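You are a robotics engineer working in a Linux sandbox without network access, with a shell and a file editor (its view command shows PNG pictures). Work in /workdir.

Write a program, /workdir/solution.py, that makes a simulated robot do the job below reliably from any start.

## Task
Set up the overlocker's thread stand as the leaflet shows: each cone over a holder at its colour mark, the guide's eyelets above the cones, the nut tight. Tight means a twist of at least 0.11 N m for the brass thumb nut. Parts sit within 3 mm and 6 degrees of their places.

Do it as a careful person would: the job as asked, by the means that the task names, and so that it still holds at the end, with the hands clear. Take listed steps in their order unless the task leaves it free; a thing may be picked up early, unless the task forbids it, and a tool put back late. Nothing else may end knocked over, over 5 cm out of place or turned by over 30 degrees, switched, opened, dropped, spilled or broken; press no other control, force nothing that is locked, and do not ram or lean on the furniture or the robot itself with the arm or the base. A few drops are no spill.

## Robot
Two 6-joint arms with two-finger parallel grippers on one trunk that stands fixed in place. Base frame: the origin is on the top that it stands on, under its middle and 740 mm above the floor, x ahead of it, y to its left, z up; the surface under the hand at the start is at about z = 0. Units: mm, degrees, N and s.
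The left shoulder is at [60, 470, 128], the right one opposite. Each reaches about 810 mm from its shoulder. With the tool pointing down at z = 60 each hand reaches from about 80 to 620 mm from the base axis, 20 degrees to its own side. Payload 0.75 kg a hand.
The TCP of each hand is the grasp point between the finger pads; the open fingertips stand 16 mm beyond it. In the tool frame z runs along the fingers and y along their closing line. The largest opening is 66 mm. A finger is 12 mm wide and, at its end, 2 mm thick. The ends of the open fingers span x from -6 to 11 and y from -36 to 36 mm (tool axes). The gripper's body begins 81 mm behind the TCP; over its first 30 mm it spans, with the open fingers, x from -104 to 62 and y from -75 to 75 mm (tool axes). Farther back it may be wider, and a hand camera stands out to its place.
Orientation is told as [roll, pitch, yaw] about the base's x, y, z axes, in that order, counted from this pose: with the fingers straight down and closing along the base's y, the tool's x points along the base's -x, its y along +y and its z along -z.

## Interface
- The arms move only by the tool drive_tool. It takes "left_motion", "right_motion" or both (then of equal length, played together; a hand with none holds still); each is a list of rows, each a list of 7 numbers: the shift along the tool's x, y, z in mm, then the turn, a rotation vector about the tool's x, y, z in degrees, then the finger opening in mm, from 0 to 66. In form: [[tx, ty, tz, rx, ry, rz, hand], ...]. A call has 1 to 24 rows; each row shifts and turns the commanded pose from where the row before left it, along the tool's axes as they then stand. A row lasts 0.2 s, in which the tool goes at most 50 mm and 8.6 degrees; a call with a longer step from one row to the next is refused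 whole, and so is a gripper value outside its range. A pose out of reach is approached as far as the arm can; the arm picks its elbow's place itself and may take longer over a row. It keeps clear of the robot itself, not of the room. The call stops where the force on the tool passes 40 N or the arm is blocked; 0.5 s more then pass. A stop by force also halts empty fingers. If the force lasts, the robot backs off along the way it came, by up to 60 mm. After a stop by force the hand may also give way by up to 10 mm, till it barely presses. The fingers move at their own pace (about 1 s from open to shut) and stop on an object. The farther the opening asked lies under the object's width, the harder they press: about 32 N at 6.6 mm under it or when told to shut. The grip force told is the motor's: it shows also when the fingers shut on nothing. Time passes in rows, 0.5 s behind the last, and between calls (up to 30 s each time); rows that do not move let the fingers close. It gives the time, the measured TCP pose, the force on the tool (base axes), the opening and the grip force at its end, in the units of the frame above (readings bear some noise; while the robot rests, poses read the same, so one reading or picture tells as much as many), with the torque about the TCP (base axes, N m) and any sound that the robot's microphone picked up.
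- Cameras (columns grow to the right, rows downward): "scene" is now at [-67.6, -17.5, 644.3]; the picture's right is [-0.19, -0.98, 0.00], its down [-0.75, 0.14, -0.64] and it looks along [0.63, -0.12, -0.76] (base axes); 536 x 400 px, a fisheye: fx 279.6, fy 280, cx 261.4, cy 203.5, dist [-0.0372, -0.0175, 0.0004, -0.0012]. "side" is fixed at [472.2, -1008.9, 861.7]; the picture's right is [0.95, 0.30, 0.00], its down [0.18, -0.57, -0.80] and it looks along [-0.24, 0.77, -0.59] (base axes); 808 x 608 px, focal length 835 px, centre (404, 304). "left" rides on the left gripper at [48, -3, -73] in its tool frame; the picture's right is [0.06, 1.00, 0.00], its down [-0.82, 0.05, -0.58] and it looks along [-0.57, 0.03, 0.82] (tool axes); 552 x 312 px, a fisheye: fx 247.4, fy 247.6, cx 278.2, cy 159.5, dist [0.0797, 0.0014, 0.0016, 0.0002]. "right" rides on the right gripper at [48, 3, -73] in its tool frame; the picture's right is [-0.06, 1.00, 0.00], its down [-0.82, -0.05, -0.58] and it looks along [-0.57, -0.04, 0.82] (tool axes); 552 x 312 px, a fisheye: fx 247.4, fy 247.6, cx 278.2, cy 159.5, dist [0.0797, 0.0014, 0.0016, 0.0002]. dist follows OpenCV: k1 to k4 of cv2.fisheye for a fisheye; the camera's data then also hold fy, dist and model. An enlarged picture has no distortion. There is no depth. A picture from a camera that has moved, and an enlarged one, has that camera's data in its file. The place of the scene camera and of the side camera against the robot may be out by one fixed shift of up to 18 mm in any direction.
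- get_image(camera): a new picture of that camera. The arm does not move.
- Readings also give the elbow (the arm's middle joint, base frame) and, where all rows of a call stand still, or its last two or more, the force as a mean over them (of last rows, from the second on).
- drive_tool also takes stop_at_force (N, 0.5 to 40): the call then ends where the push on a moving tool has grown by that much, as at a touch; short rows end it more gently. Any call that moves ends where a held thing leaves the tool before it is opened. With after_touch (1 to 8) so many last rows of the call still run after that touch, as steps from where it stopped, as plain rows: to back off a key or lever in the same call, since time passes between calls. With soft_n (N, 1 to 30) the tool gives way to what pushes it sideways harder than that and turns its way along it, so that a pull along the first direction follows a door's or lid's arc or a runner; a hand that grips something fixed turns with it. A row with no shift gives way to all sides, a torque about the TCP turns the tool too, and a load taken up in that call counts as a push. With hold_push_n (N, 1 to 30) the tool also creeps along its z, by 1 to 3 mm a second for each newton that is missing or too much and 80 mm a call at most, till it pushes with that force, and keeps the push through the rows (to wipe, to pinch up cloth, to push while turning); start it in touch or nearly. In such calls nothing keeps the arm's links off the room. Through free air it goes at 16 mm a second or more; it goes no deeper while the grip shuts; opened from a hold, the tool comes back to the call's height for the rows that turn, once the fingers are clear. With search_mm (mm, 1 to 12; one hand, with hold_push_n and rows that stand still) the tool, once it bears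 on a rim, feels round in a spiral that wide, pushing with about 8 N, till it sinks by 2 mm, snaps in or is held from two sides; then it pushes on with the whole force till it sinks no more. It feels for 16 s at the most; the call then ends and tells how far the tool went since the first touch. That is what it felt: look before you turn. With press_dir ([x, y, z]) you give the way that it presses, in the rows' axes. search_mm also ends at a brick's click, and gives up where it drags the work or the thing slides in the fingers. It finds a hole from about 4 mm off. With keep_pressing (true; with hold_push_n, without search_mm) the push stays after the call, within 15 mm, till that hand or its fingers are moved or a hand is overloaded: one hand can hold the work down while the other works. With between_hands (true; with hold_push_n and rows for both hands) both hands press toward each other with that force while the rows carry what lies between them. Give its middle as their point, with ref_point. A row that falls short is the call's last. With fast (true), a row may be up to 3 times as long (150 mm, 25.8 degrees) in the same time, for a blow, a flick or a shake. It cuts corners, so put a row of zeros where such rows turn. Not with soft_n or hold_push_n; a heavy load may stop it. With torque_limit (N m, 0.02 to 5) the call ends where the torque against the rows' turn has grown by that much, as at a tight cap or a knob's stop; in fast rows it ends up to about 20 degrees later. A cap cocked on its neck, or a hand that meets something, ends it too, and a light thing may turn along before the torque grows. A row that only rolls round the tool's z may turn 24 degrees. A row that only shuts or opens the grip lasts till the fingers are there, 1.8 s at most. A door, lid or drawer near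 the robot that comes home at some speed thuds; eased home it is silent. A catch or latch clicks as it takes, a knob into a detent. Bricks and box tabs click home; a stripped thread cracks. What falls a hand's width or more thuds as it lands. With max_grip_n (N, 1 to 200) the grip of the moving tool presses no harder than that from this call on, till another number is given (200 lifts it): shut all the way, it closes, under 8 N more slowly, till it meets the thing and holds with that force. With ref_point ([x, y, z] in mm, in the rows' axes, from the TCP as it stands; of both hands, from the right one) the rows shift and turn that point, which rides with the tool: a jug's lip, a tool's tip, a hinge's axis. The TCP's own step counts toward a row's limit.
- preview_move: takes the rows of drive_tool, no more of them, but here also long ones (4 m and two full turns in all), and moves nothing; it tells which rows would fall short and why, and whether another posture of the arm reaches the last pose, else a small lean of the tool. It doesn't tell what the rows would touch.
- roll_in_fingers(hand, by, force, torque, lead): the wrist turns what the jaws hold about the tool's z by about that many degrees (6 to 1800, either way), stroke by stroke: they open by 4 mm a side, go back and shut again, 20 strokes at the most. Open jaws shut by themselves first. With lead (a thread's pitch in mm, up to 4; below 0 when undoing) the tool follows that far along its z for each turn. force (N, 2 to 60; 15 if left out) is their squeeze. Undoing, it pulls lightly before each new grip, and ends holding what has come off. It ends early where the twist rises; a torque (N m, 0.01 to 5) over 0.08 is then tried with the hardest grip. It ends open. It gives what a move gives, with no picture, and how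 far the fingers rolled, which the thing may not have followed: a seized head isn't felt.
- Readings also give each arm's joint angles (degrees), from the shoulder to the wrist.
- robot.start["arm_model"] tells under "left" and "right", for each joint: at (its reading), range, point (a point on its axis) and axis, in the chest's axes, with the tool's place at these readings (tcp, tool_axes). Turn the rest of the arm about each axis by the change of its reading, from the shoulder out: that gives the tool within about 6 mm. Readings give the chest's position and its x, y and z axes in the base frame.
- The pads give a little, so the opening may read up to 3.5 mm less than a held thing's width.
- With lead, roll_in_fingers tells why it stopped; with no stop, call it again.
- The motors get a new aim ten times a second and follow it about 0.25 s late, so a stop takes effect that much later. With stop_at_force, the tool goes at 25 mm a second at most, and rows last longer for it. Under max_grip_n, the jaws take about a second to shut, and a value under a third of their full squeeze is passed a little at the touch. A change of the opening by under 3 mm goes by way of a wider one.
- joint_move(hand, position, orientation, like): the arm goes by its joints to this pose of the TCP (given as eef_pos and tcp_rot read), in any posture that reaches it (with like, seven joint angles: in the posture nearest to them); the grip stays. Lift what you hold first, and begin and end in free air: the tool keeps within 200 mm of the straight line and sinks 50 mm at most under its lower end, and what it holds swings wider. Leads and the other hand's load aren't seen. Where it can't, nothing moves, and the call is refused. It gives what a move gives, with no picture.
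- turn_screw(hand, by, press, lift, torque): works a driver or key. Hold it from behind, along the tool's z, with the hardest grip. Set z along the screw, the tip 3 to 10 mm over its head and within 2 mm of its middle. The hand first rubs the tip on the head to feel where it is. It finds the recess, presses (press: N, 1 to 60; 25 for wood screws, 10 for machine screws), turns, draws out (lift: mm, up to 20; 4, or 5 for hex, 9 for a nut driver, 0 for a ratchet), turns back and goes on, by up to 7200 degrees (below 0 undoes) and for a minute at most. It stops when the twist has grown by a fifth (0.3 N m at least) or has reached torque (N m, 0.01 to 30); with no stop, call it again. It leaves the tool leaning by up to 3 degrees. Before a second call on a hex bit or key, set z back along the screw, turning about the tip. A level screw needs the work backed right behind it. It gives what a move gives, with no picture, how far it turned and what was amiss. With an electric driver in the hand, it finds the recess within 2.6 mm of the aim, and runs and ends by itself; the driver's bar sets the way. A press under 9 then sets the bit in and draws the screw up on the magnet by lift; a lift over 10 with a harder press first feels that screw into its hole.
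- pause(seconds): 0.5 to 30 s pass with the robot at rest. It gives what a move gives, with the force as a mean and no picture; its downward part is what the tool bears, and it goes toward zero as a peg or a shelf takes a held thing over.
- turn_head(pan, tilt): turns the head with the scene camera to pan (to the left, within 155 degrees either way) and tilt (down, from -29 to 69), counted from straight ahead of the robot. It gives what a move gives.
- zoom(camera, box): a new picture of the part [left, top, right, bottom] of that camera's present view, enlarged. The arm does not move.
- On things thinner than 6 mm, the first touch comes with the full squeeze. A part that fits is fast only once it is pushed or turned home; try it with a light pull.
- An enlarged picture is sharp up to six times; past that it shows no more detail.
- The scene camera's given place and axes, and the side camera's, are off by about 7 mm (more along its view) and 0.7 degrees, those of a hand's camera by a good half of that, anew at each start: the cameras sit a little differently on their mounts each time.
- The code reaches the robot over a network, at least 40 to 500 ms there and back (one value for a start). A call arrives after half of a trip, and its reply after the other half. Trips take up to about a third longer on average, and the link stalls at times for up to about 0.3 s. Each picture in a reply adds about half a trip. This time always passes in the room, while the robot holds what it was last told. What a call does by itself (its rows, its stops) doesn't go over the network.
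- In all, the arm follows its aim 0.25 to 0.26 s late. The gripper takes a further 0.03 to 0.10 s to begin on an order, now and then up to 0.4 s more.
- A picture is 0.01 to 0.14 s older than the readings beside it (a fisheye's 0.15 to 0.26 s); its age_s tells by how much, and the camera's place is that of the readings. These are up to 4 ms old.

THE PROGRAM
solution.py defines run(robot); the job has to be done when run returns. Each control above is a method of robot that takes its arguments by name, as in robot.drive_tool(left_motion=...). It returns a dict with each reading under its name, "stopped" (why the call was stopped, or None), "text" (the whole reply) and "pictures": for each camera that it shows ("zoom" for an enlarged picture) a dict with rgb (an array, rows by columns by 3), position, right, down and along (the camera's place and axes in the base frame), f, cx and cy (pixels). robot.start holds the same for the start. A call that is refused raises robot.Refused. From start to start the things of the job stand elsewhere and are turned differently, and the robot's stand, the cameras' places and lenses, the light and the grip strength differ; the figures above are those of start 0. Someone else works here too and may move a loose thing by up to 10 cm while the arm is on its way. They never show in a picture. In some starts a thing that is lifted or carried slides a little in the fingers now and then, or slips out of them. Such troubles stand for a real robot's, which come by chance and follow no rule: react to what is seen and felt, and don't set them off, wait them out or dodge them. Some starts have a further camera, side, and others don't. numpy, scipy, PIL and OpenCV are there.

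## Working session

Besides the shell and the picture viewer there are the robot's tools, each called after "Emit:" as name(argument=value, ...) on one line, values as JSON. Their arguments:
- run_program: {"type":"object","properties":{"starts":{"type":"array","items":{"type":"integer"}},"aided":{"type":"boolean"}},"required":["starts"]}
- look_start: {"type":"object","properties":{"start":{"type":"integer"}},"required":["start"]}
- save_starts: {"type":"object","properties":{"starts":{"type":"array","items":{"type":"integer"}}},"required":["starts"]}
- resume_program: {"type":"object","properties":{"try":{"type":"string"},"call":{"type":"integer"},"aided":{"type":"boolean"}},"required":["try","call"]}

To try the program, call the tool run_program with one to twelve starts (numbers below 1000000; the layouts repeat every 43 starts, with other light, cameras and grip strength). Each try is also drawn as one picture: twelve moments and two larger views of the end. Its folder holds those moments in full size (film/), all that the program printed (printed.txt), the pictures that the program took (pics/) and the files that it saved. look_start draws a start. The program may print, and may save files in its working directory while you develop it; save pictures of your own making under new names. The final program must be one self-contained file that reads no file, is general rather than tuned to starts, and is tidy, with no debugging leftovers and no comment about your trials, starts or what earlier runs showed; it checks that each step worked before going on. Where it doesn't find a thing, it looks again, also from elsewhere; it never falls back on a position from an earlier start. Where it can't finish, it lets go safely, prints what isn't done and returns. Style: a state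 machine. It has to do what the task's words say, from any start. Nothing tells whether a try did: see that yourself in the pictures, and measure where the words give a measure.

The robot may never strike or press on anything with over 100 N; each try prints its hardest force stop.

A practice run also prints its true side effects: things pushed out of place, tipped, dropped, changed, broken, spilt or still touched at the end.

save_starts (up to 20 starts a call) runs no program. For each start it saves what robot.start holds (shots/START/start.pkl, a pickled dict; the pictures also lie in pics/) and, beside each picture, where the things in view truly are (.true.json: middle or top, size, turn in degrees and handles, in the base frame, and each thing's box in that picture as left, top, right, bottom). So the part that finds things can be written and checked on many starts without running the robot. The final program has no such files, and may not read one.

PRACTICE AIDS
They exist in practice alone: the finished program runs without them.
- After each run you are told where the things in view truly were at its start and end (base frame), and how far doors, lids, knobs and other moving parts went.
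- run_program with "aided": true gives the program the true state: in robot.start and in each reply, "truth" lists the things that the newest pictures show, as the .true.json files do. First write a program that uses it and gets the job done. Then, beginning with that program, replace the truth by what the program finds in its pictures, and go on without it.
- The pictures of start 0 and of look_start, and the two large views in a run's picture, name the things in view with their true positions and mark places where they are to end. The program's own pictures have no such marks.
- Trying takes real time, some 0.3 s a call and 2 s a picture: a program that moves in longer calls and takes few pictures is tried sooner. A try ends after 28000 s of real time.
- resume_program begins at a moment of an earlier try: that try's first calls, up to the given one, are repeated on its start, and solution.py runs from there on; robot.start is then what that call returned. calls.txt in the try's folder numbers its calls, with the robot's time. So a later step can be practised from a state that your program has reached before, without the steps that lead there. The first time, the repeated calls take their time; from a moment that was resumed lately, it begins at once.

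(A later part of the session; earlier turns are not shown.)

```bash
cd /workdir && cat -n src/j_job.py
```

```text
     1	# ----------------------------------------------------------------------------------- the job
     2	
     3	MOST_TROUBLES = 30
     4	TIGHT = 0.15            # N m; the twist to which the nut is turned
     5	RUN_DOWN = 1750.0       # degrees after which the nut is still clear of the guide
     6	LONGEST_RUN = 5000.0
     7	# From where the left hand's camera looks for lost parts: x, y and heading. The right mirrors it.
     8	VANTAGES = ((260, 330, -40), (430, 260, -90), (150, 150, 0), (200, 450, 0))
     9	# From where a hand's camera looks at the plate: off the arm's bearing, lean and height.
    10	CALIBRATIONS = ((0, 0, 190), (-45, 12, 175), (45, 0, 200), (0, 25, 175), (20, 10, 220), (-20, 5, 230),
    11	                (0, 15, 240))
    12	
    13	
    14	class Job:
    15	    """The state machine. Each state is a method that returns the next state."""
    16	
    17	    def __init__(self, robot):
    18	        self.robot, self.head, self.scene = robot, Head(robot), None
    19	        self.arms = [Arm(robot, hand) for hand in ("left", "right")]
    20	        self.part = self.seat = self.grip = self.goal = None    # the transfer under way
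    21	        self.held = None            # the part's pose in the tool's frame while it is carried
    22	        self.attempts = 0           # to get the held part into its seat
    23	        self.turned = 0.0           # how far the nut has been turned
    24	        self.tight, self.square = False, True
    25	        self.troubles = collections.Counter()   # by the name of the state
    26	
    27	    def run(self):
    28	        state = self.prepare
    29	        while state:
    30	            state = self.step(state)
    31	
    32	    def step(self, state):
    33	        try:
    34	            return state()
    35	        except (Trouble, self.robot.Refused, ValueError) as trouble:
    36	            print(f"{state.__name__}: {trouble}")
    37	            self.troubles[state.__name__] += 1
    38	        if sum(self.troubles.values()) <= MOST_TROUBLES:
    39	            return self.recover
    40	        return self.report if state == self.finish else self.finish
    41	
    42	    # Moves that several states use.
    43	
    44	    def travel(self, arm, goal, opening=None):
    45	        """Takes a hand to a pose: low if it carries a part, else over all that could stand there."""
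    46	        balls = hand_balls(max(arm.opening, opening or 0))
    47	        loaded = self.held is not None and arm is self.grip.arm
    48	        if loaded:
    49	            load = apply(self.held, self.part.kind.outline)
    50	            balls = np.r_[balls, np.c_[load, np.ones(len(load))]]
    51	        height = 155.0 if apart(goal, arm.tool) > 110 and not loaded else 0.0
    52	        room = self.scene.room(self.part if loaded else None)
    53	        arm.move(*find_route(arm, goal, room, balls, height), opening=opening)
    54	
    55	    def park(self, arm):
    56	        if not arm.parked():
    57	            self.travel(arm, arm.parking())
    58	
    59	    def approach(self, arm, goal, opening=OPEN):
    60	        """Takes an empty hand to a pose, once the other is out of the way."""
    61	        self.park(self.arms[arm is self.arms[0]])
    62	        self.travel(arm, goal, opening)
    63	
    64	    def overlook(self, view=HEAD_VIEWS[0]):
    65	        """Clears the head's view and takes a picture."""
    66	        for arm in self.arms:
    67	            self.park(arm)
    68	        self.head.look(*view)
    69	
    70	    def close_in(self):
    71	        """Takes the hand before the part, and measures it from there; gives how far off it was."""
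    72	        part, grip = self.part, self.grip
    73	        self.approach(grip.arm, backed(grip.tool(part.pose), grip.standoff))
    74	        for slack in (9, 28):
    75	            seen = self.measure(grip.arm, part, part.pose, slack, 3 if part.form is part.kind else 9)
    76	            if seen is not None:
    77	                moved, part.pose = apart(seen, part.pose), upright(*seen[:3, 3], yaw_of(seen))
    78	                return moved
    79	        part.doubt()
    80	        raise Trouble(f"the {part.kind.name} is not where it was")
    81	
    82	    def seize(self):
    83	        """Grips the part that the hand stands before."""
    84	        part, grip, arm = self.part, self.grip, self.grip.arm
    85	        tool = grip.tool(part.pose)
    86	        arm.move(backed(tool, grip.standoff - 25), arm.raised(tool, 8), opening=grip.opening, pace=0.5)
    87	        arm.creep(grip.pad, apply(tool, grip.pad), gap=2, tolerance=1.0)
    88	        arm.lower(apply(arm.tool, grip.pad)[2] - apply(tool, grip.pad)[2])
    89	        arm.grip(0)
    90	        if abs(arm.opening - grip.width) > 5.5:
    91	            raise Trouble(f"the fingers miss the {part.kind.name}")
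    92	        held = inv(arm.tool) @ part.pose
    93	        held[1, 3] -= apply(held, grip.pinch)[1]
    94	        self.held, part.pose, part.form = held @ part.form.rest, part.pose @ part.form.rest, part.kind
    95	
    96	    def confirm_hold(self):
    97	        if not self.grip.arm.holds():
    98	            raise Trouble(f"the {self.part.kind.name} is not in the fingers")
    99	
   100	    def foot_height(self):
   101	        return (self.grip.arm.tool @ self.held)[2, 3]
   102	
   103	    def carrying_at(self, height):
   104	        """The tool's pose with the held part over its goal, its foot at this height."""
   105	        return shifted(self.goal, UP * (height - self.goal[2, 3])) @ inv(self.held)
   106	
   107	    def enter(self, mouth):
   108	        """Lowers the held part into a mouth at this height; if it bears on the rim, tries beside."""
   109	        arm, foot, tool = self.grip.arm, self.held[:3, 3], self.carrying_at(mouth)
   110	        hops = [y * Y_AXIS for y in (1.4, -1.4, 2.8, -2.8)]
   111	        if mouth == self.part.kind.mouth:
   112	            hops = [1.7 * level(a) for a in range(0, 360, 60)]
   113	            arm.move(shifted(tool, HOVER * UP), pace=0.3)
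   114	        for hop in [np.zeros(3)] + hops:
   115	            aim = shifted(tool, self.goal[:3, :3] @ hop)
   116	            arm.move(arm.raised(aim, 7), pace=0.15)
   117	            arm.creep(foot, apply(aim, foot), gap=2.5, tolerance=0.5)
   118	            arm.lower(self.foot_height() - mouth + 8)
   119	            for turn, radius in enumerate((2.5, 4)):
   120	                if self.foot_height() > mouth - 3.5:
   121	                    arm.stir(foot, radius, 180 * turn)
   122	            if self.foot_height() < mouth - 3.5:
   123	                return True
   124	            arm.lower(-4)
   125	        return False
   126	
   127	    def sink(self):
   128	        """Takes the held part down from its mouth into its seat; True if it gets there."""
   129	        arm, kind, foot = self.grip.arm, self.part.kind, self.held[:3, 3]
   130	        tool = self.carrying_at(kind.seat)
   131	        if kind in CONES.values():      # it has play on its holder
   132	            arm.move(arm.raised(tool, 6), pace=0.2)
   133	            arm.creep(foot, apply(tool, foot), gap=2, tolerance=0.6)
   134	            arm.lower(self.foot_height() - kind.seat + 1)
   135	        elif kind is NUT:
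   136	            arm.lower(self.foot_height() - kind.seat + 2)
   137	        else:
   138	            drift = ((arm.tool @ self.held) - self.goal)[:3, 3] * (1, 1, 0)
   139	            arm.move(shifted(tool, drift / 2 + 2 * UP), pace=0.2, free=False)
   140	            arm.lower(min(self.foot_height() - kind.seat + 8, 16))
   141	        return self.foot_height() < kind.seat + 3.5
   142	
   143	    # Looks that several states use.
   144	
   145	    def measure(self, arm, part, guess, slack, turn=3):
   146	        """The pose of a part at rest, which may be off the guess by slack and turn, or None."""
   147	        form = part.form
   148	        sight = Sight(arm, grown(apply(guess, form.outline), slack + 4))
   149	        near = guess @ twists(sliding(slack, max(1, slack / 14), turn * bool(form.period), turn / 3))
   150	        sigma = (max(8, slack), max(8, slack), 2, 0.5, 0.5, turn)
   151	        seen = sight.find(form.shape, guess, sigma, near, self.scene.things(part))
   152	        return seen.pose if seen.support > 0.62 and seen.count > 30 else None
   153	
   154	    def measure_hold(self):
   155	        """The part's pose in the tool's frame, or None. It may have slid or swung in the fingers."""
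   156	        arm, kind = self.grip.arm, self.part.kind
   157	        slides = grid((14, 2), (0, 1), (20, 2), (0, 1), (24, 4)) + (0, 0, 14, 0, 0)
   158	        for offsets, slack in ((grid((4, 1), (1, 1), (5, 1), (0, 1), (6, 1.5)), 3), (slides, 15)):
   159	            guess = arm.tool @ self.held
   160	            sight = Sight(arm, grown(apply(guess, kind.outline), 2 * slack))
   161	            near = around(guess, sight.tool @ pose(PINCH), offsets)
   162	            seen = sight.find(kind.shape, guess, [slack] * 6, near, self.scene.things(self.part))
   163	            if seen.support > 0.66:
   164	                return inv(sight.tool) @ seen.pose
   165	        return None
   166	
   167	    def fix_stand(self, arm):
   168	        """Calibrates an arm on the plate and on what stands on it."""
   169	        stand, loaded = self.scene.stand, self.held is not None
   170	        shape, others = self.scene.landmark(self.part if loaded else None)
   171	        others += [(self.part.kind.shape, arm.tool @ self.held)] if loaded else []
   172	        outline = apply(stand, shape.edges(apply(inv(stand), arm.tool[:3, 3]))[:, :3])
   173	        return Sight(arm, outline).fix_stand(shape, stand, others)
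   174	
   175	    def fix_stud(self, arm, kind, where):
   176	        """Corrects an arm by where its camera sees the stud, past the guide or the nut at a pose."""
   177	        stud = self.scene.stand @ pose(NUT.mouth * UP)
   178	        sight = Sight(arm, apply(stud, np.r_[grown(0 * UP, 25), grown(-45 * UP, 45)]))
   179	        others = [(cone.shape, self.scene.part_of(cone).pose) for cone in CONES.values()]
   180	        near = stud @ twists(grid((4, 1), (4, 1), (3, 1.5), (0, 1), (0, 1), (4.5, 1.5)))
   181	        seen = sight.find(MATES[kind], stud, (2, 2, 2, 0.8, 0.8, 3), near,
   182	                          others + [(kind.shape, where)])
   183	        if seen.support > 0.6 and seen.count > 40:
   184	            arm.foot = arm.foot + (stud - seen.pose)[:3, 3]
   185	
   186	    def eyes(self):
   187	        """Cameras at one place after another: the head's turned about, then the hands'."""
   188	        for view in HEAD_VIEWS:
   189	            self.overlook(view)
   190	            yield self.head
   191	        for arm, (x, y, yaw) in itertools.product(self.arms, VANTAGES):
   192	            side = np.sign(arm.chain.shoulder[1])
   193	            tool = pose((x, side * y, 270), tool_rotation(side * yaw))
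   194	            if ease(arm, [tool], self.scene.room(), hand_balls(OPEN)) > 0.7:
   195	                self.approach(arm, tool)
   196	                yield HandEye(arm, self.head)
   197	
   198	    def plan(self, seat, early=False):
   199	        """Sets up a transfer for a seat, or to a spot on the way there; False if there is none.
   200	
   201	        Early, it sets up only a transfer of a part that the steps before it would put out of reach."""
   202	        def rooms(part):
   203	            now = self.scene.room(part)
   204	            return now, self.scene.room_at(seat.step) if early else now
   205	
   206	        parts = sorted(self.scene.loose(seat.kind), key=lambda part: apart(part.pose, seat.pose))
   207	        standing = [part for part in parts if part.form is part.kind]
   208	        plans = [(plan_transfer(self.arms, seat.kind, part.pose, seat.pose, rooms(part)[1]), part, seat)
   209	                 for part in standing]
   210	        best = max(plans, key=lambda plan: plan[0].score, default=(Transfer(), None, None))
   211	        if standing and best[0].score < 0.5:
   212	            relay = plan_relay(self.arms, seat.kind, standing[0].pose, seat.pose, *rooms(standing[0]))
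   213	            if relay.score > 1.35 * best[0].score:
   214	                best = relay, standing[0], None
   215	        for part in parts:
   216	            if part not in standing and best[0].score <= 0:
   217	                best = plan_raise(self.arms, part, seat.pose, rooms(part)[0]), part, None
   218	        transfer, self.part, self.seat = best
   219	        self.grip, self.goal = transfer.grip, transfer.goal
   220	        if early and self.seat:
   221	            self.part.cleared = transfer.score > 0
   222	            return False
   223	        return transfer.score > 0
   224	
   225	    # The states.
   226	
   227	    def prepare(self):
   228	        """Parks the arms, and finds the stand and its colour marks."""
   229	        for arm in self.arms:
   230	            arm.sync()
   231	            arm.move(arm.parking(), opening=OPEN)
   232	        for pan, tilt in HEAD_VIEWS:
   233	            self.head.look(pan, tilt)
   234	            if (stand := self.head.find_plate()) is not None:
   235	                self.scene = Scene(self.arms, stand, self.head.marks(stand))
   236	                return self.survey
   237	        raise Trouble("the plate is not to be seen")
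   238	
   239	    def survey(self):
   240	        self.overlook()
   241	        return self.take_stock
   242	
   243	    def take_stock(self):
   244	        """Makes sure that each loose part is where it was, and looks for those that are not."""
   245	        self.scene.verify(self.head)
   246	        self.scene.seek(self.head)
   247	        return self.calibrate if any(len(arm.sightings) < 2 for arm in self.arms) else self.choose
   248	
   249	    def calibrate(self):
   250	        """Each hand's camera looks at its fingertips and at the plate from several postures."""
   251	        middle = apply(self.scene.stand, PLATE_MIDDLE)
   252	        for arm, (i, (askew, lean, height)) in itertools.product(self.arms, enumerate(CALIBRATIONS)):
   253	            yaw = heading(middle - arm.chain.shoulder) + askew
   254	            place = middle - (90 + 3 * lean) * level(yaw) + height * UP
   255	            tool = arm.drawn_in(pose(place, tool_rotation(yaw, lean)), 0, slack=45)
   256	            enough = len(arm.sightings) >= 4 and arm.finger_fits
   257	            if enough or ease(arm, [tool], self.scene.room(), hand_balls(OPEN)) < 1:
   258	                continue
   259	            self.approach(arm, tool, 30 if i % 2 else OPEN)
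   260	            if len(arm.finger_fits) < 2:
   261	                tips = itertools.product((-15, 15), vec(1, -1) * (arm.opening / 2 + 16), (22, -10))
   262	                Sight(arm, apply(arm.tool, list(tips))).fix_fingers()
   263	            self.fix_stand(arm)
   264	        if any(len(arm.sightings) < 2 for arm in self.arms):
   265	            raise Trouble("a hand's camera does not find the plate")
   266	        return self.choose
   267	
   268	    def choose(self):
   269	        """Picks what to do next: the first open seat's part, or what is left once all are seated."""
   270	        seats, self.grip = self.scene.open_seats(), None
   271	        if not self.square:
   272	            return self.straighten
   273	        if not seats:
   274	            return self.finish if self.tight or self.turned >= LONGEST_RUN else self.tighten
   275	        step = seats[0].step
   276	        if any(part.searches < 1 + (part.kind in STEPS[step]) for part in self.scene.lost()):
   277	            return self.search
   278	        for seat in seats[-2:]:
   279	            if 0 < step < seat.step and not self.scene.part_of(seat.kind).cleared:
   280	                if self.plan(seat, early=True):
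   281	                    return self.fetch
   282	        for seat in seats:
   283	            if seat.step == step and self.plan(seat):
   284	                return self.fetch
   285	        doubtful = [part for kind in STEPS[step] for part in self.scene.loose(kind)]
   286	        if not doubtful:
   287	            return self.finish
   288	        for part in doubtful:
   289	            part.doubt()
   290	        raise Trouble(f"no {doubtful[0].kind.name} is within reach")
   291	
   292	    def search(self):
   293	        """Looks for the lost parts from other places, standing or fallen."""
   294	        for eye in self.eyes():
   295	            self.scene.seek(eye, thorough=True)
   296	            if not self.scene.lost():
   297	                break
   298	        for part in self.scene.lost():
   299	            part.searches += 1
   300	        return self.choose
   301	
   302	    def fetch(self):
   303	        """Looks at the part from close by, grips it and lifts it."""
   304	        if self.close_in() > 8:
   305	            return self.choose
   306	        arm, lift = self.grip.arm, lift_for(self.part.form, self.part.pose)
   307	        self.seize()
   308	        arm.move(shifted(arm.tool, UP * lift), pace=0.4, free=False)
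   309	        self.confirm_hold()
   310	        self.attempts = 0
   311	        return self.carry
   312	
   313	    def carry(self):
   314	        """Takes the part over its goal."""
   315	        hover = self.carrying_at(HOVER + (self.part.kind.mouth if self.seat else 0))
   316	        if self.seat and self.part.kind is GUIDE:       # it would hide the stud
   317	            hover = shifted(hover, -22 * self.goal[:3, 0])
   318	        self.travel(self.grip.arm, hover)
   319	        self.confirm_hold()
   320	        return self.align
   321	
   322	    def align(self):
   323	        """Measures how the part sits in the fingers, and where the stand is."""
   324	        arm, kind, held = self.grip.arm, self.part.kind, self.measure_hold()
   325	        self.confirm_hold()
   326	        if held is None and self.seat:
   327	            raise Trouble(f"the {kind.name} does not sit well in the fingers")
   328	        if held is not None:
   329	            change, self.held = untwist(inv(self.held) @ held), held
   330	            if max(norm(change[:3]), norm(change[3:5])) > 7 and self.attempts < 4:
   331	                self.attempts += 1
   332	                return self.carry
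   333	        self.fix_stand(arm)
   334	        if self.seat and kind in MATES:
   335	            self.fix_stud(arm, kind, arm.tool @ self.held)
   336	        return self.insert if self.seat else self.set_down
   337	
   338	    def insert(self):
   339	        """Puts the part into its seat; where that fails, it rises for another look."""
   340	        kind = self.part.kind
   341	        mouths = [kind.mouth] + [UPPER.seat + UPPER_TENON] * (kind is GUIDE)
   342	        if all(self.enter(mouth) for mouth in mouths) and self.sink():
   343	            self.confirm_hold()
   344	            return self.release
   345	        self.grip.arm.move(self.carrying_at(kind.mouth + HOVER), pace=0.3, free=False)
   346	        self.attempts += 1
   347	        if self.attempts >= 4:
   348	            raise Trouble(f"the {kind.name} does not go into its seat")
   349	        return self.carry
   350	
   351	    def set_down(self):
   352	        """Stands the part on the table."""
   353	        arm = self.grip.arm
   354	        arm.move(arm.raised(self.carrying_at(0), 5), pace=0.15)
   355	        arm.lower(self.foot_height() + 4)
   356	        self.confirm_hold()
   357	        return self.release
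   358	
   359	    def release(self):
   360	        self.part.put(self.goal)
   361	        self.held = None
   362	        self.grip.arm.withdraw(self.grip.standoff)
   363	        return self.check
   364	
   365	    def check(self):
   366	        """Looks whether the part stands where it should, from the hand and then from the head."""
   367	        part, seat, height = self.part, self.seat, self.goal[2, 3]
   368	        on_masts = seat and part.kind in MATES      # these may be left leaning
   369	        near = self.measure(self.grip.arm, part, self.goal, 14 if on_masts else 6, 6)
   370	        part.pose = self.goal if near is None else near
   371	        self.overlook()
   372	        seen = self.head.examine(part.kind, upright(*part.pose[:2, 3], height, yaw_of(self.goal)),
   373	                                 self.scene.things(part), sigma=(8, 8, 0.3, 0.2, 0.2, 4))
   374	        if seen.support < 0.75 and near is None:
   375	            part.lose(dropped=True)
   376	            raise Trouble(f"the {part.kind.name} is not where it was put")
   377	        if abs(part.pose[2, 3] - height) > 3.5:
   378	            raise Trouble(f"the {part.kind.name} is not all the way down")
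   379	        best = near if seen.support < 0.75 else seen.pose
   380	        part.pose = upright(*best[:2, 3], height, yaw_of(best))
   381	        if seat:
   382	            off = apart(part.pose, seat.pose)
   383	            if off > (16 if on_masts else 5):
   384	                raise Trouble(f"the {part.kind.name} is {off:.0f} mm off its seat")
   385	            if part.kind in CONES.values() and off > 2 and part.nudges < 3:
   386	                return self.centre
   387	            part.seat, self.square = seat, not on_masts or off < 3.5
   388	        return self.take_stock
   389	
   390	    def centre(self):
   391	        """Shifts a cone in its play on the holder, by as much as it was seen off its seat."""
   392	        part, seat = self.part, self.seat.pose
   393	        off = (part.pose - seat)[:2, 3]
   394	        part.nudges += 1
   395	        self.close_in()
   396	        self.goal = upright(*(part.pose[:2, 3] - off), seat[2, 3], yaw_of(part.pose))
   397	        self.seize()
   398	        self.sink()
   399	        return self.release
   400	
   401	    def tighten(self):
   402	        """Turns the nut down stroke by stroke, till it has twice resisted with the full twist.
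   403	
   404	        The strokes carry the guide round in its play, so it is set straight shortly before the
   405	        nut clamps it, and again at the end."""
   406	        nut = self.scene.part_of(NUT)
   407	        pinch = nut.seat.pose[:3, 3] + (NUT_TOP - THREAD_LENGTH) * UP
   408	        self.grip = stroke = plan_stroke(self.arms, pinch, self.scene.room_at(STEPS.index([LOWER])))
   409	        arm, stops = stroke.arm, 0
   410	        self.approach(arm, backed(stroke.tool(0), 50))
   411	        self.fix_stud(arm, NUT, nut.pose)
   412	        arm.move(stroke.tool(0), opening=38, pace=0.3)
   413	        pause_at, self.square = RUN_DOWN if self.turned < RUN_DOWN else LONGEST_RUN, False
   414	        while stops < 2 and self.turned < pause_at:
   415	            arm.follow(arm.joints_for(stroke.arc(stroke.swing)))
   416	            arm.grip(0)
   417	            if abs(arm.opening - NUT.widths[0]) > 4:
   418	                raise Trouble("the fingers miss the nut")
   419	            resists = arm.wind(stroke.arc(-stroke.swing, 4 if stops else 7.5, press=1.5), TIGHT)
   420	            arm.grip(33)
   421	            if resists:
   422	                arm.sync()
   423	            stops = stops + 1 if resists else 0
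   424	            self.turned += 0 if resists else 2 * stroke.swing
   425	        arm.follow(arm.joints_for(stroke.arc(0)))
   426	        arm.withdraw()
   427	        self.tight = stops == 2
   428	        nut.pose = shifted(nut.seat.pose, -THREAD_LENGTH * UP)
   429	        return self.straighten
   430	
   431	    def straighten(self):
   432	        """Grips the guide's bar as it should stand: that turns it in its play and rights the masts."""
   433	        guide = self.scene.part_of(GUIDE)
   434	        seat, room = guide.seat.pose, self.scene.room_at(guide.seat.step)
   435	        grips = [Grip(arm, GUIDE, turn, lean, (1, y, 0)) for arm in self.arms for y in (78, -78)
   436	                 for turn in (90, -90) for lean in (0, 10, 20, 30, 40, -10, -20, -30)]
   437	        self.grip = grip = max(grips, key=lambda grip: grip.rate(seat, room))
   438	        arm = grip.arm
   439	        self.approach(arm, backed(grip.tool(seat), grip.standoff))
   440	        self.fix_stand(arm)
   441	        arm.move(grip.tool(seat), pace=0.3)
   442	        arm.grip(30)
   443	        arm.grip(0)
   444	        arm.withdraw(grip.standoff)
   445	        seen = self.measure(arm, guide, seat, 4)
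   446	        most = min(4.0, 1.5 + self.troubles["straighten"])
   447	        if seen is None or apart(seen, seat) > 3 or abs(yaw_of(inv(seat) @ seen)) > most:
   448	            raise Trouble("the guide does not stand straight")
   449	        guide.pose, self.square = seen, True
   450	        return self.check_nut if self.tight else self.choose
   451	
   452	    def check_nut(self):
   453	        """Looks whether the tight nut bears on the guide."""
   454	        down = self.scene.part_of(GUIDE).pose @ pose(GUIDE_TOP * UP)
   455	        sight = Sight(self.grip.arm, apply(down, grown(8 * UP, 22)))
   456	        seen = sight.find(NUT.shape, down, (0.3, 0.3, 4, 0.3, 0.3, 1),
   457	                          down @ twists(grid((1, 1), (1, 1), (6, 0.5))))
   458	        if seen.support > 0.6 and (seen.pose - down)[2, 3] > 2:
   459	            self.tight = False
   460	            raise Trouble("the nut sticks above the guide")
   461	        return self.choose
   462	
   463	    def recover(self):
   464	        """After a trouble: sets a held part aside or frees the hands, and takes stock anew."""
   465	        grip, next_state = self.grip, self.survey if self.scene else self.prepare
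   466	        if grip:
   467	            grip.arm.failures[grip.kind, grip.lean] += 1
   468	        for arm in self.arms:
   469	            with contextlib.suppress(self.robot.Refused):
   470	                arm.sync()
   471	        if self.held is not None:
   472	            grip.arm.grip(0)
   473	            if grip.arm.holds():
   474	                return self.set_aside
   475	            if self.seat and apart(grip.arm.tool @ self.held, self.goal) < 15:
   476	                next_state = self.check     # it may have fallen into its seat
   477	            self.part.lose(dropped=True)
   478	            self.held = None
   479	        for arm in self.arms:
   480	            if not arm.parked():
   481	                arm.withdraw()
   482	        return next_state
   483	
   484	    def set_aside(self):
   485	        """Finds a free spot for the held part."""
   486	        arm, kind = self.grip.arm, self.part.kind
   487	        now, room = arm.tool @ self.held, self.scene.room(self.part)
   488	        if self.seat and apart(now, self.goal) < 20 and now[2, 3] < kind.mouth + HOVER / 2:
   489	            arm.move(shifted(arm.tool, UP * lift_for(kind, now)), pace=0.3, free=False)
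   490	        turn = heading(inv(self.held)[:3, 1]) - 90
   491	        for spot in free_spots(kind, now, now, room)[:200]:
   492	            if kind is not GUIDE:
   493	                spot = upright(*spot[:3, 3], heading(spot[:3, 3] - arm.chain.shoulder) - turn)
   494	            tool = spot @ inv(self.held)
   495	            if ease(arm, [backed(tool, self.grip.standoff), tool], room, hand_balls(OPEN)) > 0.7:
   496	                self.seat, self.goal = None, spot
   497	                return self.carry
   498	        raise Trouble(f"there is no spot for the {kind.name}")
   499	
   500	    def finish(self):
   501	        """Lets go of all and clears the hands."""
   502	        if self.held is not None:
   503	            self.grip.arm.put_down(self.foot_height())
   504	            self.held = None
   505	        for arm in self.arms if self.scene else ():
   506	            if arm.aim_opening < OPEN:
   507	                arm.withdraw()
   508	            self.park(arm)
   509	        return self.report
   510	
   511	    def report(self):
   512	        undone = ["the stand is not found"]
   513	        if self.scene:
   514	            undone = [f"no {seat.kind.name} in its seat" for seat in self.scene.open_seats()]
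   515	        undone += ["the nut is not tight"] * (not self.tight)
   516	        undone += ["the guide is askew"] * (not self.square)
   517	        print("Not done: " + "; ".join(undone) if undone else "The thread stand is set up.")
   518	
   519	
   520	def run(robot):
   521	    Job(robot).run()
```

```bash
cd /workdir && cat -n src/c_parts.py src/d_chain.py
```

```text
     1	# --------------------------------------------------------------------------------- the parts
     2	# The stand's frame lies on the table under the socket, x away from the robot and y to its left.
     3	# A part's frame lies under its middle and is turned like the stand's once the part is in place.
     4	
     5	PLATE_TOP, SOCKET_TOP, PIN_TOP = 16.0, 38.0, 76.0
     6	PLATE_MIDDLE, PLATE_SIZE = vec(-42.6, 0, PLATE_TOP / 2), vec(124.5, 329.3, PLATE_TOP)
     7	PIN_X, MARK_X, PIN_YS = -60.0, -98.0, (117.0, 39.0, -39.0, -117.0)
     8	RACK_TOP, RACK_FLOOR, RACK_HOLE_Y = 22.0, 4.0, 35.0
     9	LOWER_SHOULDER, LOWER_TOP = 90.0, 110.0
    10	UPPER_SHOULDER, UPPER_TENON, UPPER_TOP = 70.0, 83.0, 99.0
    11	GUIDE_TOP, NUT_TOP, HOLDER_TOP, CONE_TOP = 14.0, 12.0, 40.0, 110.0
    12	THREAD_LENGTH = 5.0     # the nut drops onto the stud till it is this far over the guide
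    13	
    14	
    15	def plate_shape():
    16	    shape = Shape(2.5)
    17	    shape.box(PLATE_MIDDLE, PLATE_SIZE, 3, BRIGHT)
    18	    for y in PIN_YS:
    19	        shape.rectangle((MARK_X, y, PLATE_TOP + 0.3), (9, 40), DARK)
    20	        shape.lathe([(3, PLATE_TOP), (3, PIN_TOP - 2), (2.1, PIN_TOP)], (PIN_X, y), DARK, weight=0.5)
    21	    for y in (150, -150):
    22	        shape.circle(vec(7, y, PLATE_TOP + 0.3), 3.7, DARK)
    23	    shape.box((0, 0, (SOCKET_TOP + PLATE_TOP) / 2), (26, 31.7, SOCKET_TOP - PLATE_TOP), 2,
    24	              weight=0.3, foot=False)
    25	    shape.rectangle((0, 0, SOCKET_TOP), (12.7, 18.7), DARK)
    26	    return shape
    27	
    28	
    29	def rack_shape():
    30	    shape = Shape(2)
    31	    shape.box((0, 0, RACK_TOP / 2), (50, 130, RACK_TOP), 2, crease=True)
    32	    return shape
    33	
    34	
    35	def leaflet_shape():
    36	    """The leaflet's board on its easel; the frame lies at the middle of its lower edge."""
    37	    shape, face = Shape(5), unit(vec(-265, 0, 148))
    38	    corners = [(0, 210.5, 1), (0, -210.5, 1), (148, -210.5, 265), (148, 210.5, 265)]
    39	    for a, b, out in zip(corners, np.roll(corners, -1, 0), (-UP, -Y_AXIS, UP, Y_AXIS)):
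    40	        shape.line(a, b, face, face + 1e-3 * out, 0, BRIGHT)
    41	    shape.hull(corners + [(190, 210.5, 0), (190, -210.5, 0)])
    42	    return shape
    43	
    44	
    45	def holder_shape():
    46	    shape = Shape(1.5)
    47	    shape.lathe([(23, 0), (23, 14), (18, HOLDER_TOP)], creases={2: BRIGHT})
    48	    shape.circle(vec(0, 0, HOLDER_TOP), 3.5, DARK)
    49	    return shape
    50	
    51	
    52	def cone_shape():
    53	    shape = Shape(2)
    54	    shape.lathe([(29.2, 0), (28.3, 6.3)])
    55	    shape.lathe([(29.25, 6.3), (21, 97.8)], creases={1: EITHER})
    56	    shape.lathe([(13, 97.8), (11, CONE_TOP)], creases={1: BRIGHT})
    57	    shape.circle(vec(0, 0, CONE_TOP), 7.9, DARK)
    58	    return shape
    59	
    60	
    61	def lower_shape():
    62	    shape = Shape(1)
    63	    shape.box((0, 0, LOWER_SHOULDER / 2), (12, 18, LOWER_SHOULDER), crease=True)
    64	    shape.box((0, 0, (LOWER_SHOULDER + LOWER_TOP - 1) / 2), (6, 12, LOWER_TOP - 1 - LOWER_SHOULDER),
    65	              crease=True, foot=False)
    66	    shape.rectangle((0, 0, LOWER_TOP), (4, 10), EITHER)
    67	    return shape
    68	
    69	
    70	def upper_shape():
    71	    shape = Shape(1)
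    72	    shape.box((0, 0, UPPER_SHOULDER / 2), (11.8, 17.8, UPPER_SHOULDER), 0.8, crease=True)
    73	    shape.box((0, 0, (UPPER_SHOULDER + UPPER_TENON - 1) / 2), (6, 12, UPPER_TENON - 1 - UPPER_SHOULDER),
    74	              crease=True, foot=False)
    75	    shape.lathe([(2.5, UPPER_TENON), (2.5, UPPER_TOP - 1), (1.5, UPPER_TOP)])
    76	    return shape
    77	
    78	
    79	def guide_shape():
    80	    shape = Shape(2)
    81	    shape.box((0, 0, GUIDE_TOP / 2), (16, 260, GUIDE_TOP), 2)
    82	    shape.rectangle((0, 0, GUIDE_TOP), (6.7, 12.7), DARK)
    83	    for y in PIN_YS:
    84	        shape.lathe([(7, 3), (7, 9)], (PIN_X, y), creases={1: EITHER})
    85	        shape.circle(vec(PIN_X, y, 9), 2.8, EITHER)
    86	        shape.box((-30.5, y, 5.3), (44, 5, 4.7))
    87	    return shape
    88	
    89	
    90	def nut_shape():
    91	    shape = Shape(1)
    92	    shape.lathe([(11, 0), (11.4, 0.4), (11.4, NUT_TOP - 0.4), (11, NUT_TOP)], creases={3: EITHER})
    93	    shape.circle(vec(0, 0, NUT_TOP), 2.75, DARK)
    94	    return shape
    95	
    96	
    97	def finger_outline(opening):
    98	    """The edges of the fingertips that the hand's own camera sees, in the tool's frame."""
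    99	    shape, face = Shape(1.5), unit(vec(48, 0, -80))
   100	    for side in (1, -1):
   101	        for a, b, out in (((7.13, -0.08, 15.96), (-1.5, -0.08, 15.99), (0, -1, 0)),
   102	                          ((-2.0, 0.08, 15.49), (-16.54, 4.12, -25), (-1, -1, 0)),
   103	                          ((7.83, 3.71, 15.66), (13.24, 14.09, -10), (1, 0, 1))):
   104	            a, b = (vec(x, side * (opening / 2 + y), z) for x, y, z in (a, b))
   105	            shape.line(a, b, face, face + 1e-3 * vec(*out) * (1, side, 1), 0, DARK)
   106	    return shape
   107	
   108	
   109	def finger_solids(opening):
   110	    """What the fingers hide from the hand's own camera."""
   111	    shape = Shape()
   112	    tip = [(x, y, 16) for x in (-2, 8) for y in (0, 3.7)]
   113	    tip += [(-16.5, 4.1, -25), (13.3, 14.1, -10), (13, 3, -10)]
   114	    tip += [(x, y, -60) for x in (-28, 23) for y in (7, 34)]
   115	    for side in (1, -1):
   116	        for corners in (tip, itertools.product((-20, 19), (6, 50), (-24, -70))):
   117	            shape.hull([(x, side * (opening / 2 + y), z) for x, y, z in corners])
   118	    return shape
   119	
   120	
   121	# Colours against the plate's white: brightness, red over green and green over blue, as logarithms,
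   122	# and how far each may stray.
   123	TINTS = {"white": ((0.0, 0.0, 0.0), (0.25, 0.08, 0.09)),
   124	         "table": ((-0.5, 0.26, 0.33), (0.35, 0.07, 0.11)),
   125	         "beech": ((-0.3, 0.2, 0.34), (0.1, 0.04, 0.08)),
   126	         "grey": ((-0.5, 0.0, -0.03), (0.25, 0.08, 0.12)),
   127	         "brass": ((-0.35, 0.17, 0.75), (0.4, 0.07, 0.22)),
   128	         "yellow": ((-0.25, 0.21, 1.3), (0.4, 0.12, 0.45)),
   129	         "teal": ((-0.5, -0.75, -0.06), (0.4, 0.3, 0.15)),
   130	         "black": ((-1.5, 0.03, -0.02), (0.45, 0.12, 0.14)),
   131	         "red": ((-0.45, 0.95, 0.1), (0.4, 0.3, 0.16))}
   132	THREADS = ("yellow", "teal", "black", "red")
   133	
   134	
   135	def likeness(colours, white, tint):
   136	    """How much colours are like a tint, from 0 to 1."""
   137	    ratio = np.log((colours + 12) / (white + 12))
   138	    features = np.stack([ratio.max(-1), ratio[..., 0] - ratio[..., 1],
   139	                         ratio[..., 1] - ratio[..., 2]], -1)
   140	    middle, spread = TINTS[tint]
   141	    return np.exp(-0.5 * np.sum(((features - middle) / spread) ** 2, -1))
   142	
   143	
   144	class Kind:
   145	    """A sort of thing: its shape, and points of it or beside it with the tint they show."""
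   146	
   147	    def __init__(self, name, shape, tints, size, period):
   148	        self.name, self.shape, self.size = name, shape, size
   149	        self.period = period        # the turn after which it looks the same; 0 for a round thing
   150	        self.tints = {tint: np.array(points, float) for tint, points in tints.items()}
   151	
   152	
   153	class PartKind(Kind):
   154	    """A sort of part. It is gripped at the height pinch, where it has these widths along x and y.
   155	
   156	    Its foot begins to go into the stand at the height mouth, and comes to rest at the height seat."""
   157	
   158	    def __init__(self, name, shape, tints, size, period, pinch, widths, mouth, seat):
   159	        super().__init__(name, shape, tints, size, period)
   160	        self.pinch, self.widths, self.mouth, self.seat = pinch * UP, widths, mouth, seat
   161	        self.points = shape.edges(vec(-500, 0, 500))[:, :3]
   162	        self.outline = self.points[np.unique((self.points / 9).round(), True, axis=0)[1]]
   163	        self.height = self.points[:, 2].max()
   164	        self.fallen, self.lying, self.spine, self.shifts, self.taper = [], None, None, [], 0.0
   165	
   166	    def may_fall(self, lying, tilts, shifts, taper=0.0):
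   167	        """Tells its tilt when it lies on its side, the others at which it may come to rest, and
   168	        where else it can be gripped, from the pinch; it narrows upward by taper."""
   169	        long = np.abs(self.points[:, 1]).max()
   170	        self.spine = vec(0, 0, self.height) if lying else vec(0, 2 * long, 0)
   171	        self.lying, self.taper = lying, taper
   172	        self.shifts = [shift * unit(self.spine) for shift in shifts]
   173	        rolls = (0, 90) if self.period == 180 else (0,)
   174	        tilts = [(tilt, roll) for tilt in (0, lying, *tilts) if tilt is not None for roll in rolls]
   175	        self.fallen = [Fallen(self, rot(Y_AXIS * tilt) @ rot(UP * roll)) for tilt, roll in tilts]
   176	        return self
   177	
   178	    def width(self, turn):
   179	        """The width between the fingers for a tool that heads so far off the part's x."""
   180	        return self.widths[abs(wrap(turn, 180)) < 45]
   181	
   182	    def turns(self):
   183	        """The headings off its x at which the fingers can close on it."""
   184	        return [turn for turn in range(0, 360, 90 if self.period else 15) if self.width(turn)]
   185	
   186	    def resting(self, rotation):
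   187	        """Its pose when it is turned so and touches the table, with its middle over the origin."""
   188	        middle = rotation @ vec(0, 0, self.height / 2)
   189	        return pose((*-middle[:2], -(self.points @ rotation[2]).min()), rotation)
   190	
   191	
   192	class Fallen(Kind):
   193	    """A way in which a dropped part may have come to rest; rest is the pose of the part's frame."""
   194	
   195	    def __init__(self, kind, rotation):
   196	        self.rest, spine = kind.resting(rotation), rotation @ kind.spine
   197	        middle, tint = apply(self.rest, UP * kind.height / 2), "new " + next(iter(kind.tints))
   198	        inside = middle + np.outer(np.linspace(-0.38, 0.22, 5), spine)
   199	        aside = (Y_AXIS if kind.lying else rotation[:, 0]) * (0.7 * kind.widths[0] + 11)
   200	        ends = middle + np.outer((1, -1), spine / 2 + 14 * unit(spine))
   201	        period = 360 if kind.period or abs(rotation[2, 2]) < 0.99 else 0
   202	        tints = {tint: inside, "not " + tint: np.r_[inside + aside, inside - aside, ends]}
   203	        super().__init__(kind.name, Posed(kind.shape, self.rest), tints, kind.size, period)
   204	
   205	
   206	def along_y(ys, x, z):
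   207	    return [(x, y, z) for y in ys]
   208	
   209	
   210	def cone_kind(tint):
   211	    body = [(-10, y, z) for y in (-12, 0, 12) for z in (25, 50, 75)]
   212	    beside = along_y((-38, 38), 0, 45) + [(-11, 0, 106), (-42, 0, 0)]
   213	    kind = PartKind(tint + " cone", cone_shape(), {tint: body, "not " + tint: beside},
   214	                    66, 0, pinch=84, widths=(45, 45), mouth=PIN_TOP, seat=PLATE_TOP)
   215	    return kind.may_fall(95.2, (75, 115, 52, 27, 138), shifts=(0, -27, -54), taper=0.18)
   216	
   217	
   218	PLATE = Kind("plate", plate_shape(), {
   219	    "white": [(x, y, 16) for x in (-85, -35, 8) for y in (-155, -80, 25, 80, 155)],
   220	    "table": [(x, y, 0) for x in (-117, 48) for y in (-140, 0, 140)] + along_y((-185, 185), -42, 0)},
   221	    180, 360)
   222	LEAFLET = Kind("leaflet", leaflet_shape(), {
   223	    "white": [(0.56 * z, y, z) for y in (-203, 203) for z in (20, 90, 160, 240)]
   224	    + along_y((-150, -50, 50, 150), 4, 7),
   225	    "table": along_y((-180, -60, 60, 180), -10, 0),
   226	    "not white": [(0.56 * z, y, z) for y in (-232, 232) for z in (160, 240)]}, 250, 360)
   227	HOLDER = PartKind("holder", holder_shape(), {
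   228	    "white": [(0, -11, 40), (0, 11, 40), (11, 0, 40), (-11, 0, 40), (-19, 0, 25)],
   229	    "not white": [(0, -32, 20), (0, 32, 20), (34, 0, 40), (-34, 0, 0)]},
   230	    36, 0, pinch=14, widths=(46, 46), mouth=PIN_TOP, seat=PLATE_TOP)
   231	CONES = {tint: cone_kind(tint) for tint in THREADS}
   232	LOWER = PartKind("lower mast", lower_shape(), {"grey": [(0, 0, z) for z in (40, 60, 80, 100)]},
   233	                 40, 180, pinch=75, widths=(12, 18), mouth=SOCKET_TOP, seat=PLATE_TOP)
   234	UPPER = PartKind("upper mast", upper_shape(), {"black": [(0, 0, z) for z in (30, 45, 60)]},
   235	                 40, 180, pinch=50, widths=(12, 18), mouth=LOWER.seat + LOWER_TOP,
   236	                 seat=LOWER.seat + LOWER_SHOULDER)
   237	GUIDE = PartKind("guide", guide_shape(), {
   238	    "grey": along_y((-120, -85, -50, -18, 18, 50, 85, 120), 0, 11),
   239	    "table": along_y((-80, 0, 80), -26, 0) + along_y((-146, 146), 0, 7)},
   240	    145, 360, pinch=9.5, widths=(16, None), mouth=UPPER.seat + UPPER_TOP,
   241	    seat=UPPER.seat + UPPER_SHOULDER)
   242	NUT = PartKind("nut", nut_shape(), {
   243	    "brass": [(*(6.5 * level(a))[:2], NUT_TOP) for a in range(0, 360, 60)],
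   244	    "not brass": [(*(21 * level(a))[:2], 6) for a in range(0, 360, 60)]},
   245	    22, 0, pinch=9.5, widths=(23.6, 23.6), mouth=GUIDE.mouth,
   246	    seat=GUIDE.seat + GUIDE_TOP + THREAD_LENGTH)
   247	HOLDER.may_fall(100.9, (180, 70, 35, 135), shifts=(0, 10), taper=0.38)
   248	LOWER.may_fall(90, (75, 105, 52, 27), shifts=(0, -25, -50))
   249	UPPER.may_fall(90, (75, 105, 52, 27), shifts=(0, -28))
   250	GUIDE.may_fall(None, (20, -20, 45, -45), shifts=(0, 78, -78))
   251	NUT.may_fall(90, (35,), shifts=(-2.5,))
   252	# What the guide and the nut go onto, with its frame at the tip of the stud.
   253	MATES = {kind: Shape().add(first.shape, UP * (first.seat - kind.mouth))
   254	         .add(second.shape, UP * (second.seat - kind.mouth))
   255	         for kind, first, second in ((GUIDE, LOWER, UPPER), (NUT, UPPER, GUIDE))}
   256	IN_RACK = {LOWER: pose((0, RACK_HOLE_Y, RACK_FLOOR)), UPPER: pose((0, -RACK_HOLE_Y, RACK_FLOOR))}
   257	EMPTY_RACK = rack_shape()
   258	RACK = Kind("rack", rack_shape().add(LOWER.shape, IN_RACK[LOWER][:3, 3])
   259	            .add(UPPER.shape, IN_RACK[UPPER][:3, 3]), {
   260	    "beech": [(x, y, RACK_TOP) for x in (-18, 18) for y in (-55, -10, 10, 55)],
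   261	    "not beech": along_y((-40, 0, 40), -36, 0) + along_y((-80, 80), 0, 0),
   262	    "black": [(0, -RACK_HOLE_Y, z) for z in (35, 50, 65)]}, 95, 360)
   263	
   264	
   265	# ---------------------------------------------------------------------------------- the arms
   266	
   267	JOINTS = [0, 1, 3, 4, 5, 6]     # the third of the seven readings is no joint
   268	ELBOW_STRAIGHT = 11.3           # the elbow's reading at the arm's full stretch
   269	
   270	
   271	class Chain:
   272	    """The kinematics of one arm."""
   273	
   274	    def __init__(self, model, chest):
   275	        self.zero = np.array(model["at"], float)[JOINTS]
   276	        self.limits = np.array(model["range"], float)[JOINTS]
   277	        self.points = apply(chest, np.array(model["point"])[JOINTS])
   278	        self.axes = unit(np.array(model["axis"])[JOINTS] @ chest[:3, :3].T)
   279	        axes = Rotation.from_matrix(np.array(model["tool_axes"]).T).as_matrix()
   280	        self.tool = chest @ pose(model["tcp"], axes)
   281	        self.shoulder, elbow, wrist = self.points[[1, 2, 4]]
   282	        self.stretch = norm(elbow - self.shoulder) + norm(wrist - elbow)
   283	        self.wrist = apply(inv(self.tool), wrist)
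   284	        self.skew = np.array([np.cross(np.eye(3), axis) for axis in self.axes])
   285	
   286	    def frames(self, q):
   287	        """The tool's pose, and a point on each joint's axis and that axis."""
   288	        angles = np.radians(q - self.zero)[:, None, None]
   289	        turns = np.eye(3) + np.sin(angles) * self.skew + (1 - np.cos(angles)) * self.skew @ self.skew
   290	        rotation, shift, points, axes = np.eye(3), np.zeros(3), [], []
   291	        for turn, point, axis in zip(turns, self.points, self.axes):
   292	            points.append(rotation @ point + shift)
   293	            axes.append(rotation @ axis)
   294	            rotation = rotation @ turn
   295	            shift = points[-1] - rotation @ point
   296	        return pose(shift, rotation) @ self.tool, np.array(points), np.array(axes)
   297	
   298	    def forward(self, q):
   299	        return self.frames(q)[0]
   300	
   301	    def jacobian(self, q):
   302	        """The tool's pose, and its shift (mm) and turn (degrees) for a degree of each joint."""
   303	        tool, points, axes = self.frames(q)
   304	        return tool, np.c_[np.radians(np.cross(axes, tool[:3, 3] - points)), axes].T
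   305	
   306	    def slack(self, tool):
   307	        """How far the arm is from its full stretch with the tool at this pose."""
   308	        return self.stretch - norm(apply(tool, self.wrist) - self.shoulder)
   309	
   310	    def self_clearance(self, tool):
   311	        """How much nearer to the arm's own foot the robot lets the hand come."""
   312	        return norm(apply(tool, (-20, 0, -64)) - (*self.shoulder[:2], 15)) - 205
   313	
   314	    def forearm(self, tool):
   315	        """Points along the forearm with the tool at this pose."""
   316	        wrist = apply(tool, self.wrist)
   317	        back = self.shoulder - wrist
   318	        rise = math.sqrt(max(0, self.stretch ** 2 - back @ back))
   319	        elbow = (back + rise * unit(UP - unit(back) * unit(back)[2])) / 2
   320	        return wrist + np.outer((0.17, 0.34, 0.51), elbow)
   321	
   322	    def posture(self, tool):
   323	        """Rough joint angles for a tool pose, with the elbow up."""
   324	        out = apply(tool, self.wrist) - self.shoulder
   325	        bend = 2 * math.degrees(math.acos(min(1.0, norm(out) / self.stretch)))
   326	        upper = math.degrees(math.atan2(norm(out[:2]), out[2])) - bend / 2
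   327	        pitch = math.degrees(math.atan2(tool[:3, 2] @ level(heading(out)), tool[2, 2])) % 360
   328	        side = math.copysign(1, self.shoulder[1])
   329	        return vec(-side * heading(out), upper - ELBOW_STRAIGHT, bend + ELBOW_STRAIGHT, 0,
   330	                   max(15, pitch - upper - bend), side * wrap(heading(-tool[:3, 0]) - heading(out)))
   331	
   332	    def inverse(self, target, seed=None):
   333	        """The joint angles near seed that give a tool pose, or None."""
   334	        q = self.posture(target) if seed is None else np.array(seed, float)
   335	        for _ in range(30 if self.slack(target) > 0 else 0):
   336	            tool, jacobian = self.jacobian(q)
   337	            miss = np.r_[target[:3, 3] - tool[:3, 3], rotvec(target[:3, :3] @ tool[:3, :3].T)]
   338	            if np.abs(miss).max() < 2e-3:
   339	                return q
   340	            step = np.linalg.solve(jacobian.T @ jacobian + 1e-5 * np.eye(6), jacobian.T @ miss)
   341	            q += step * min(1.0, 20 / np.abs(step).max())
   342	            q[2] = max(q[2], ELBOW_STRAIGHT + 0.5)
   343	        return None
   344	
   345	
   346	def read_tool(reply, hand):
   347	    turn = Rotation.from_euler("xyz", reply[hand + "_tcp_rot"], degrees=True).as_matrix()
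   348	    return pose(reply[hand + "_eef_pos"], turn @ TOOL_DOWN)
   349	
   350	
```

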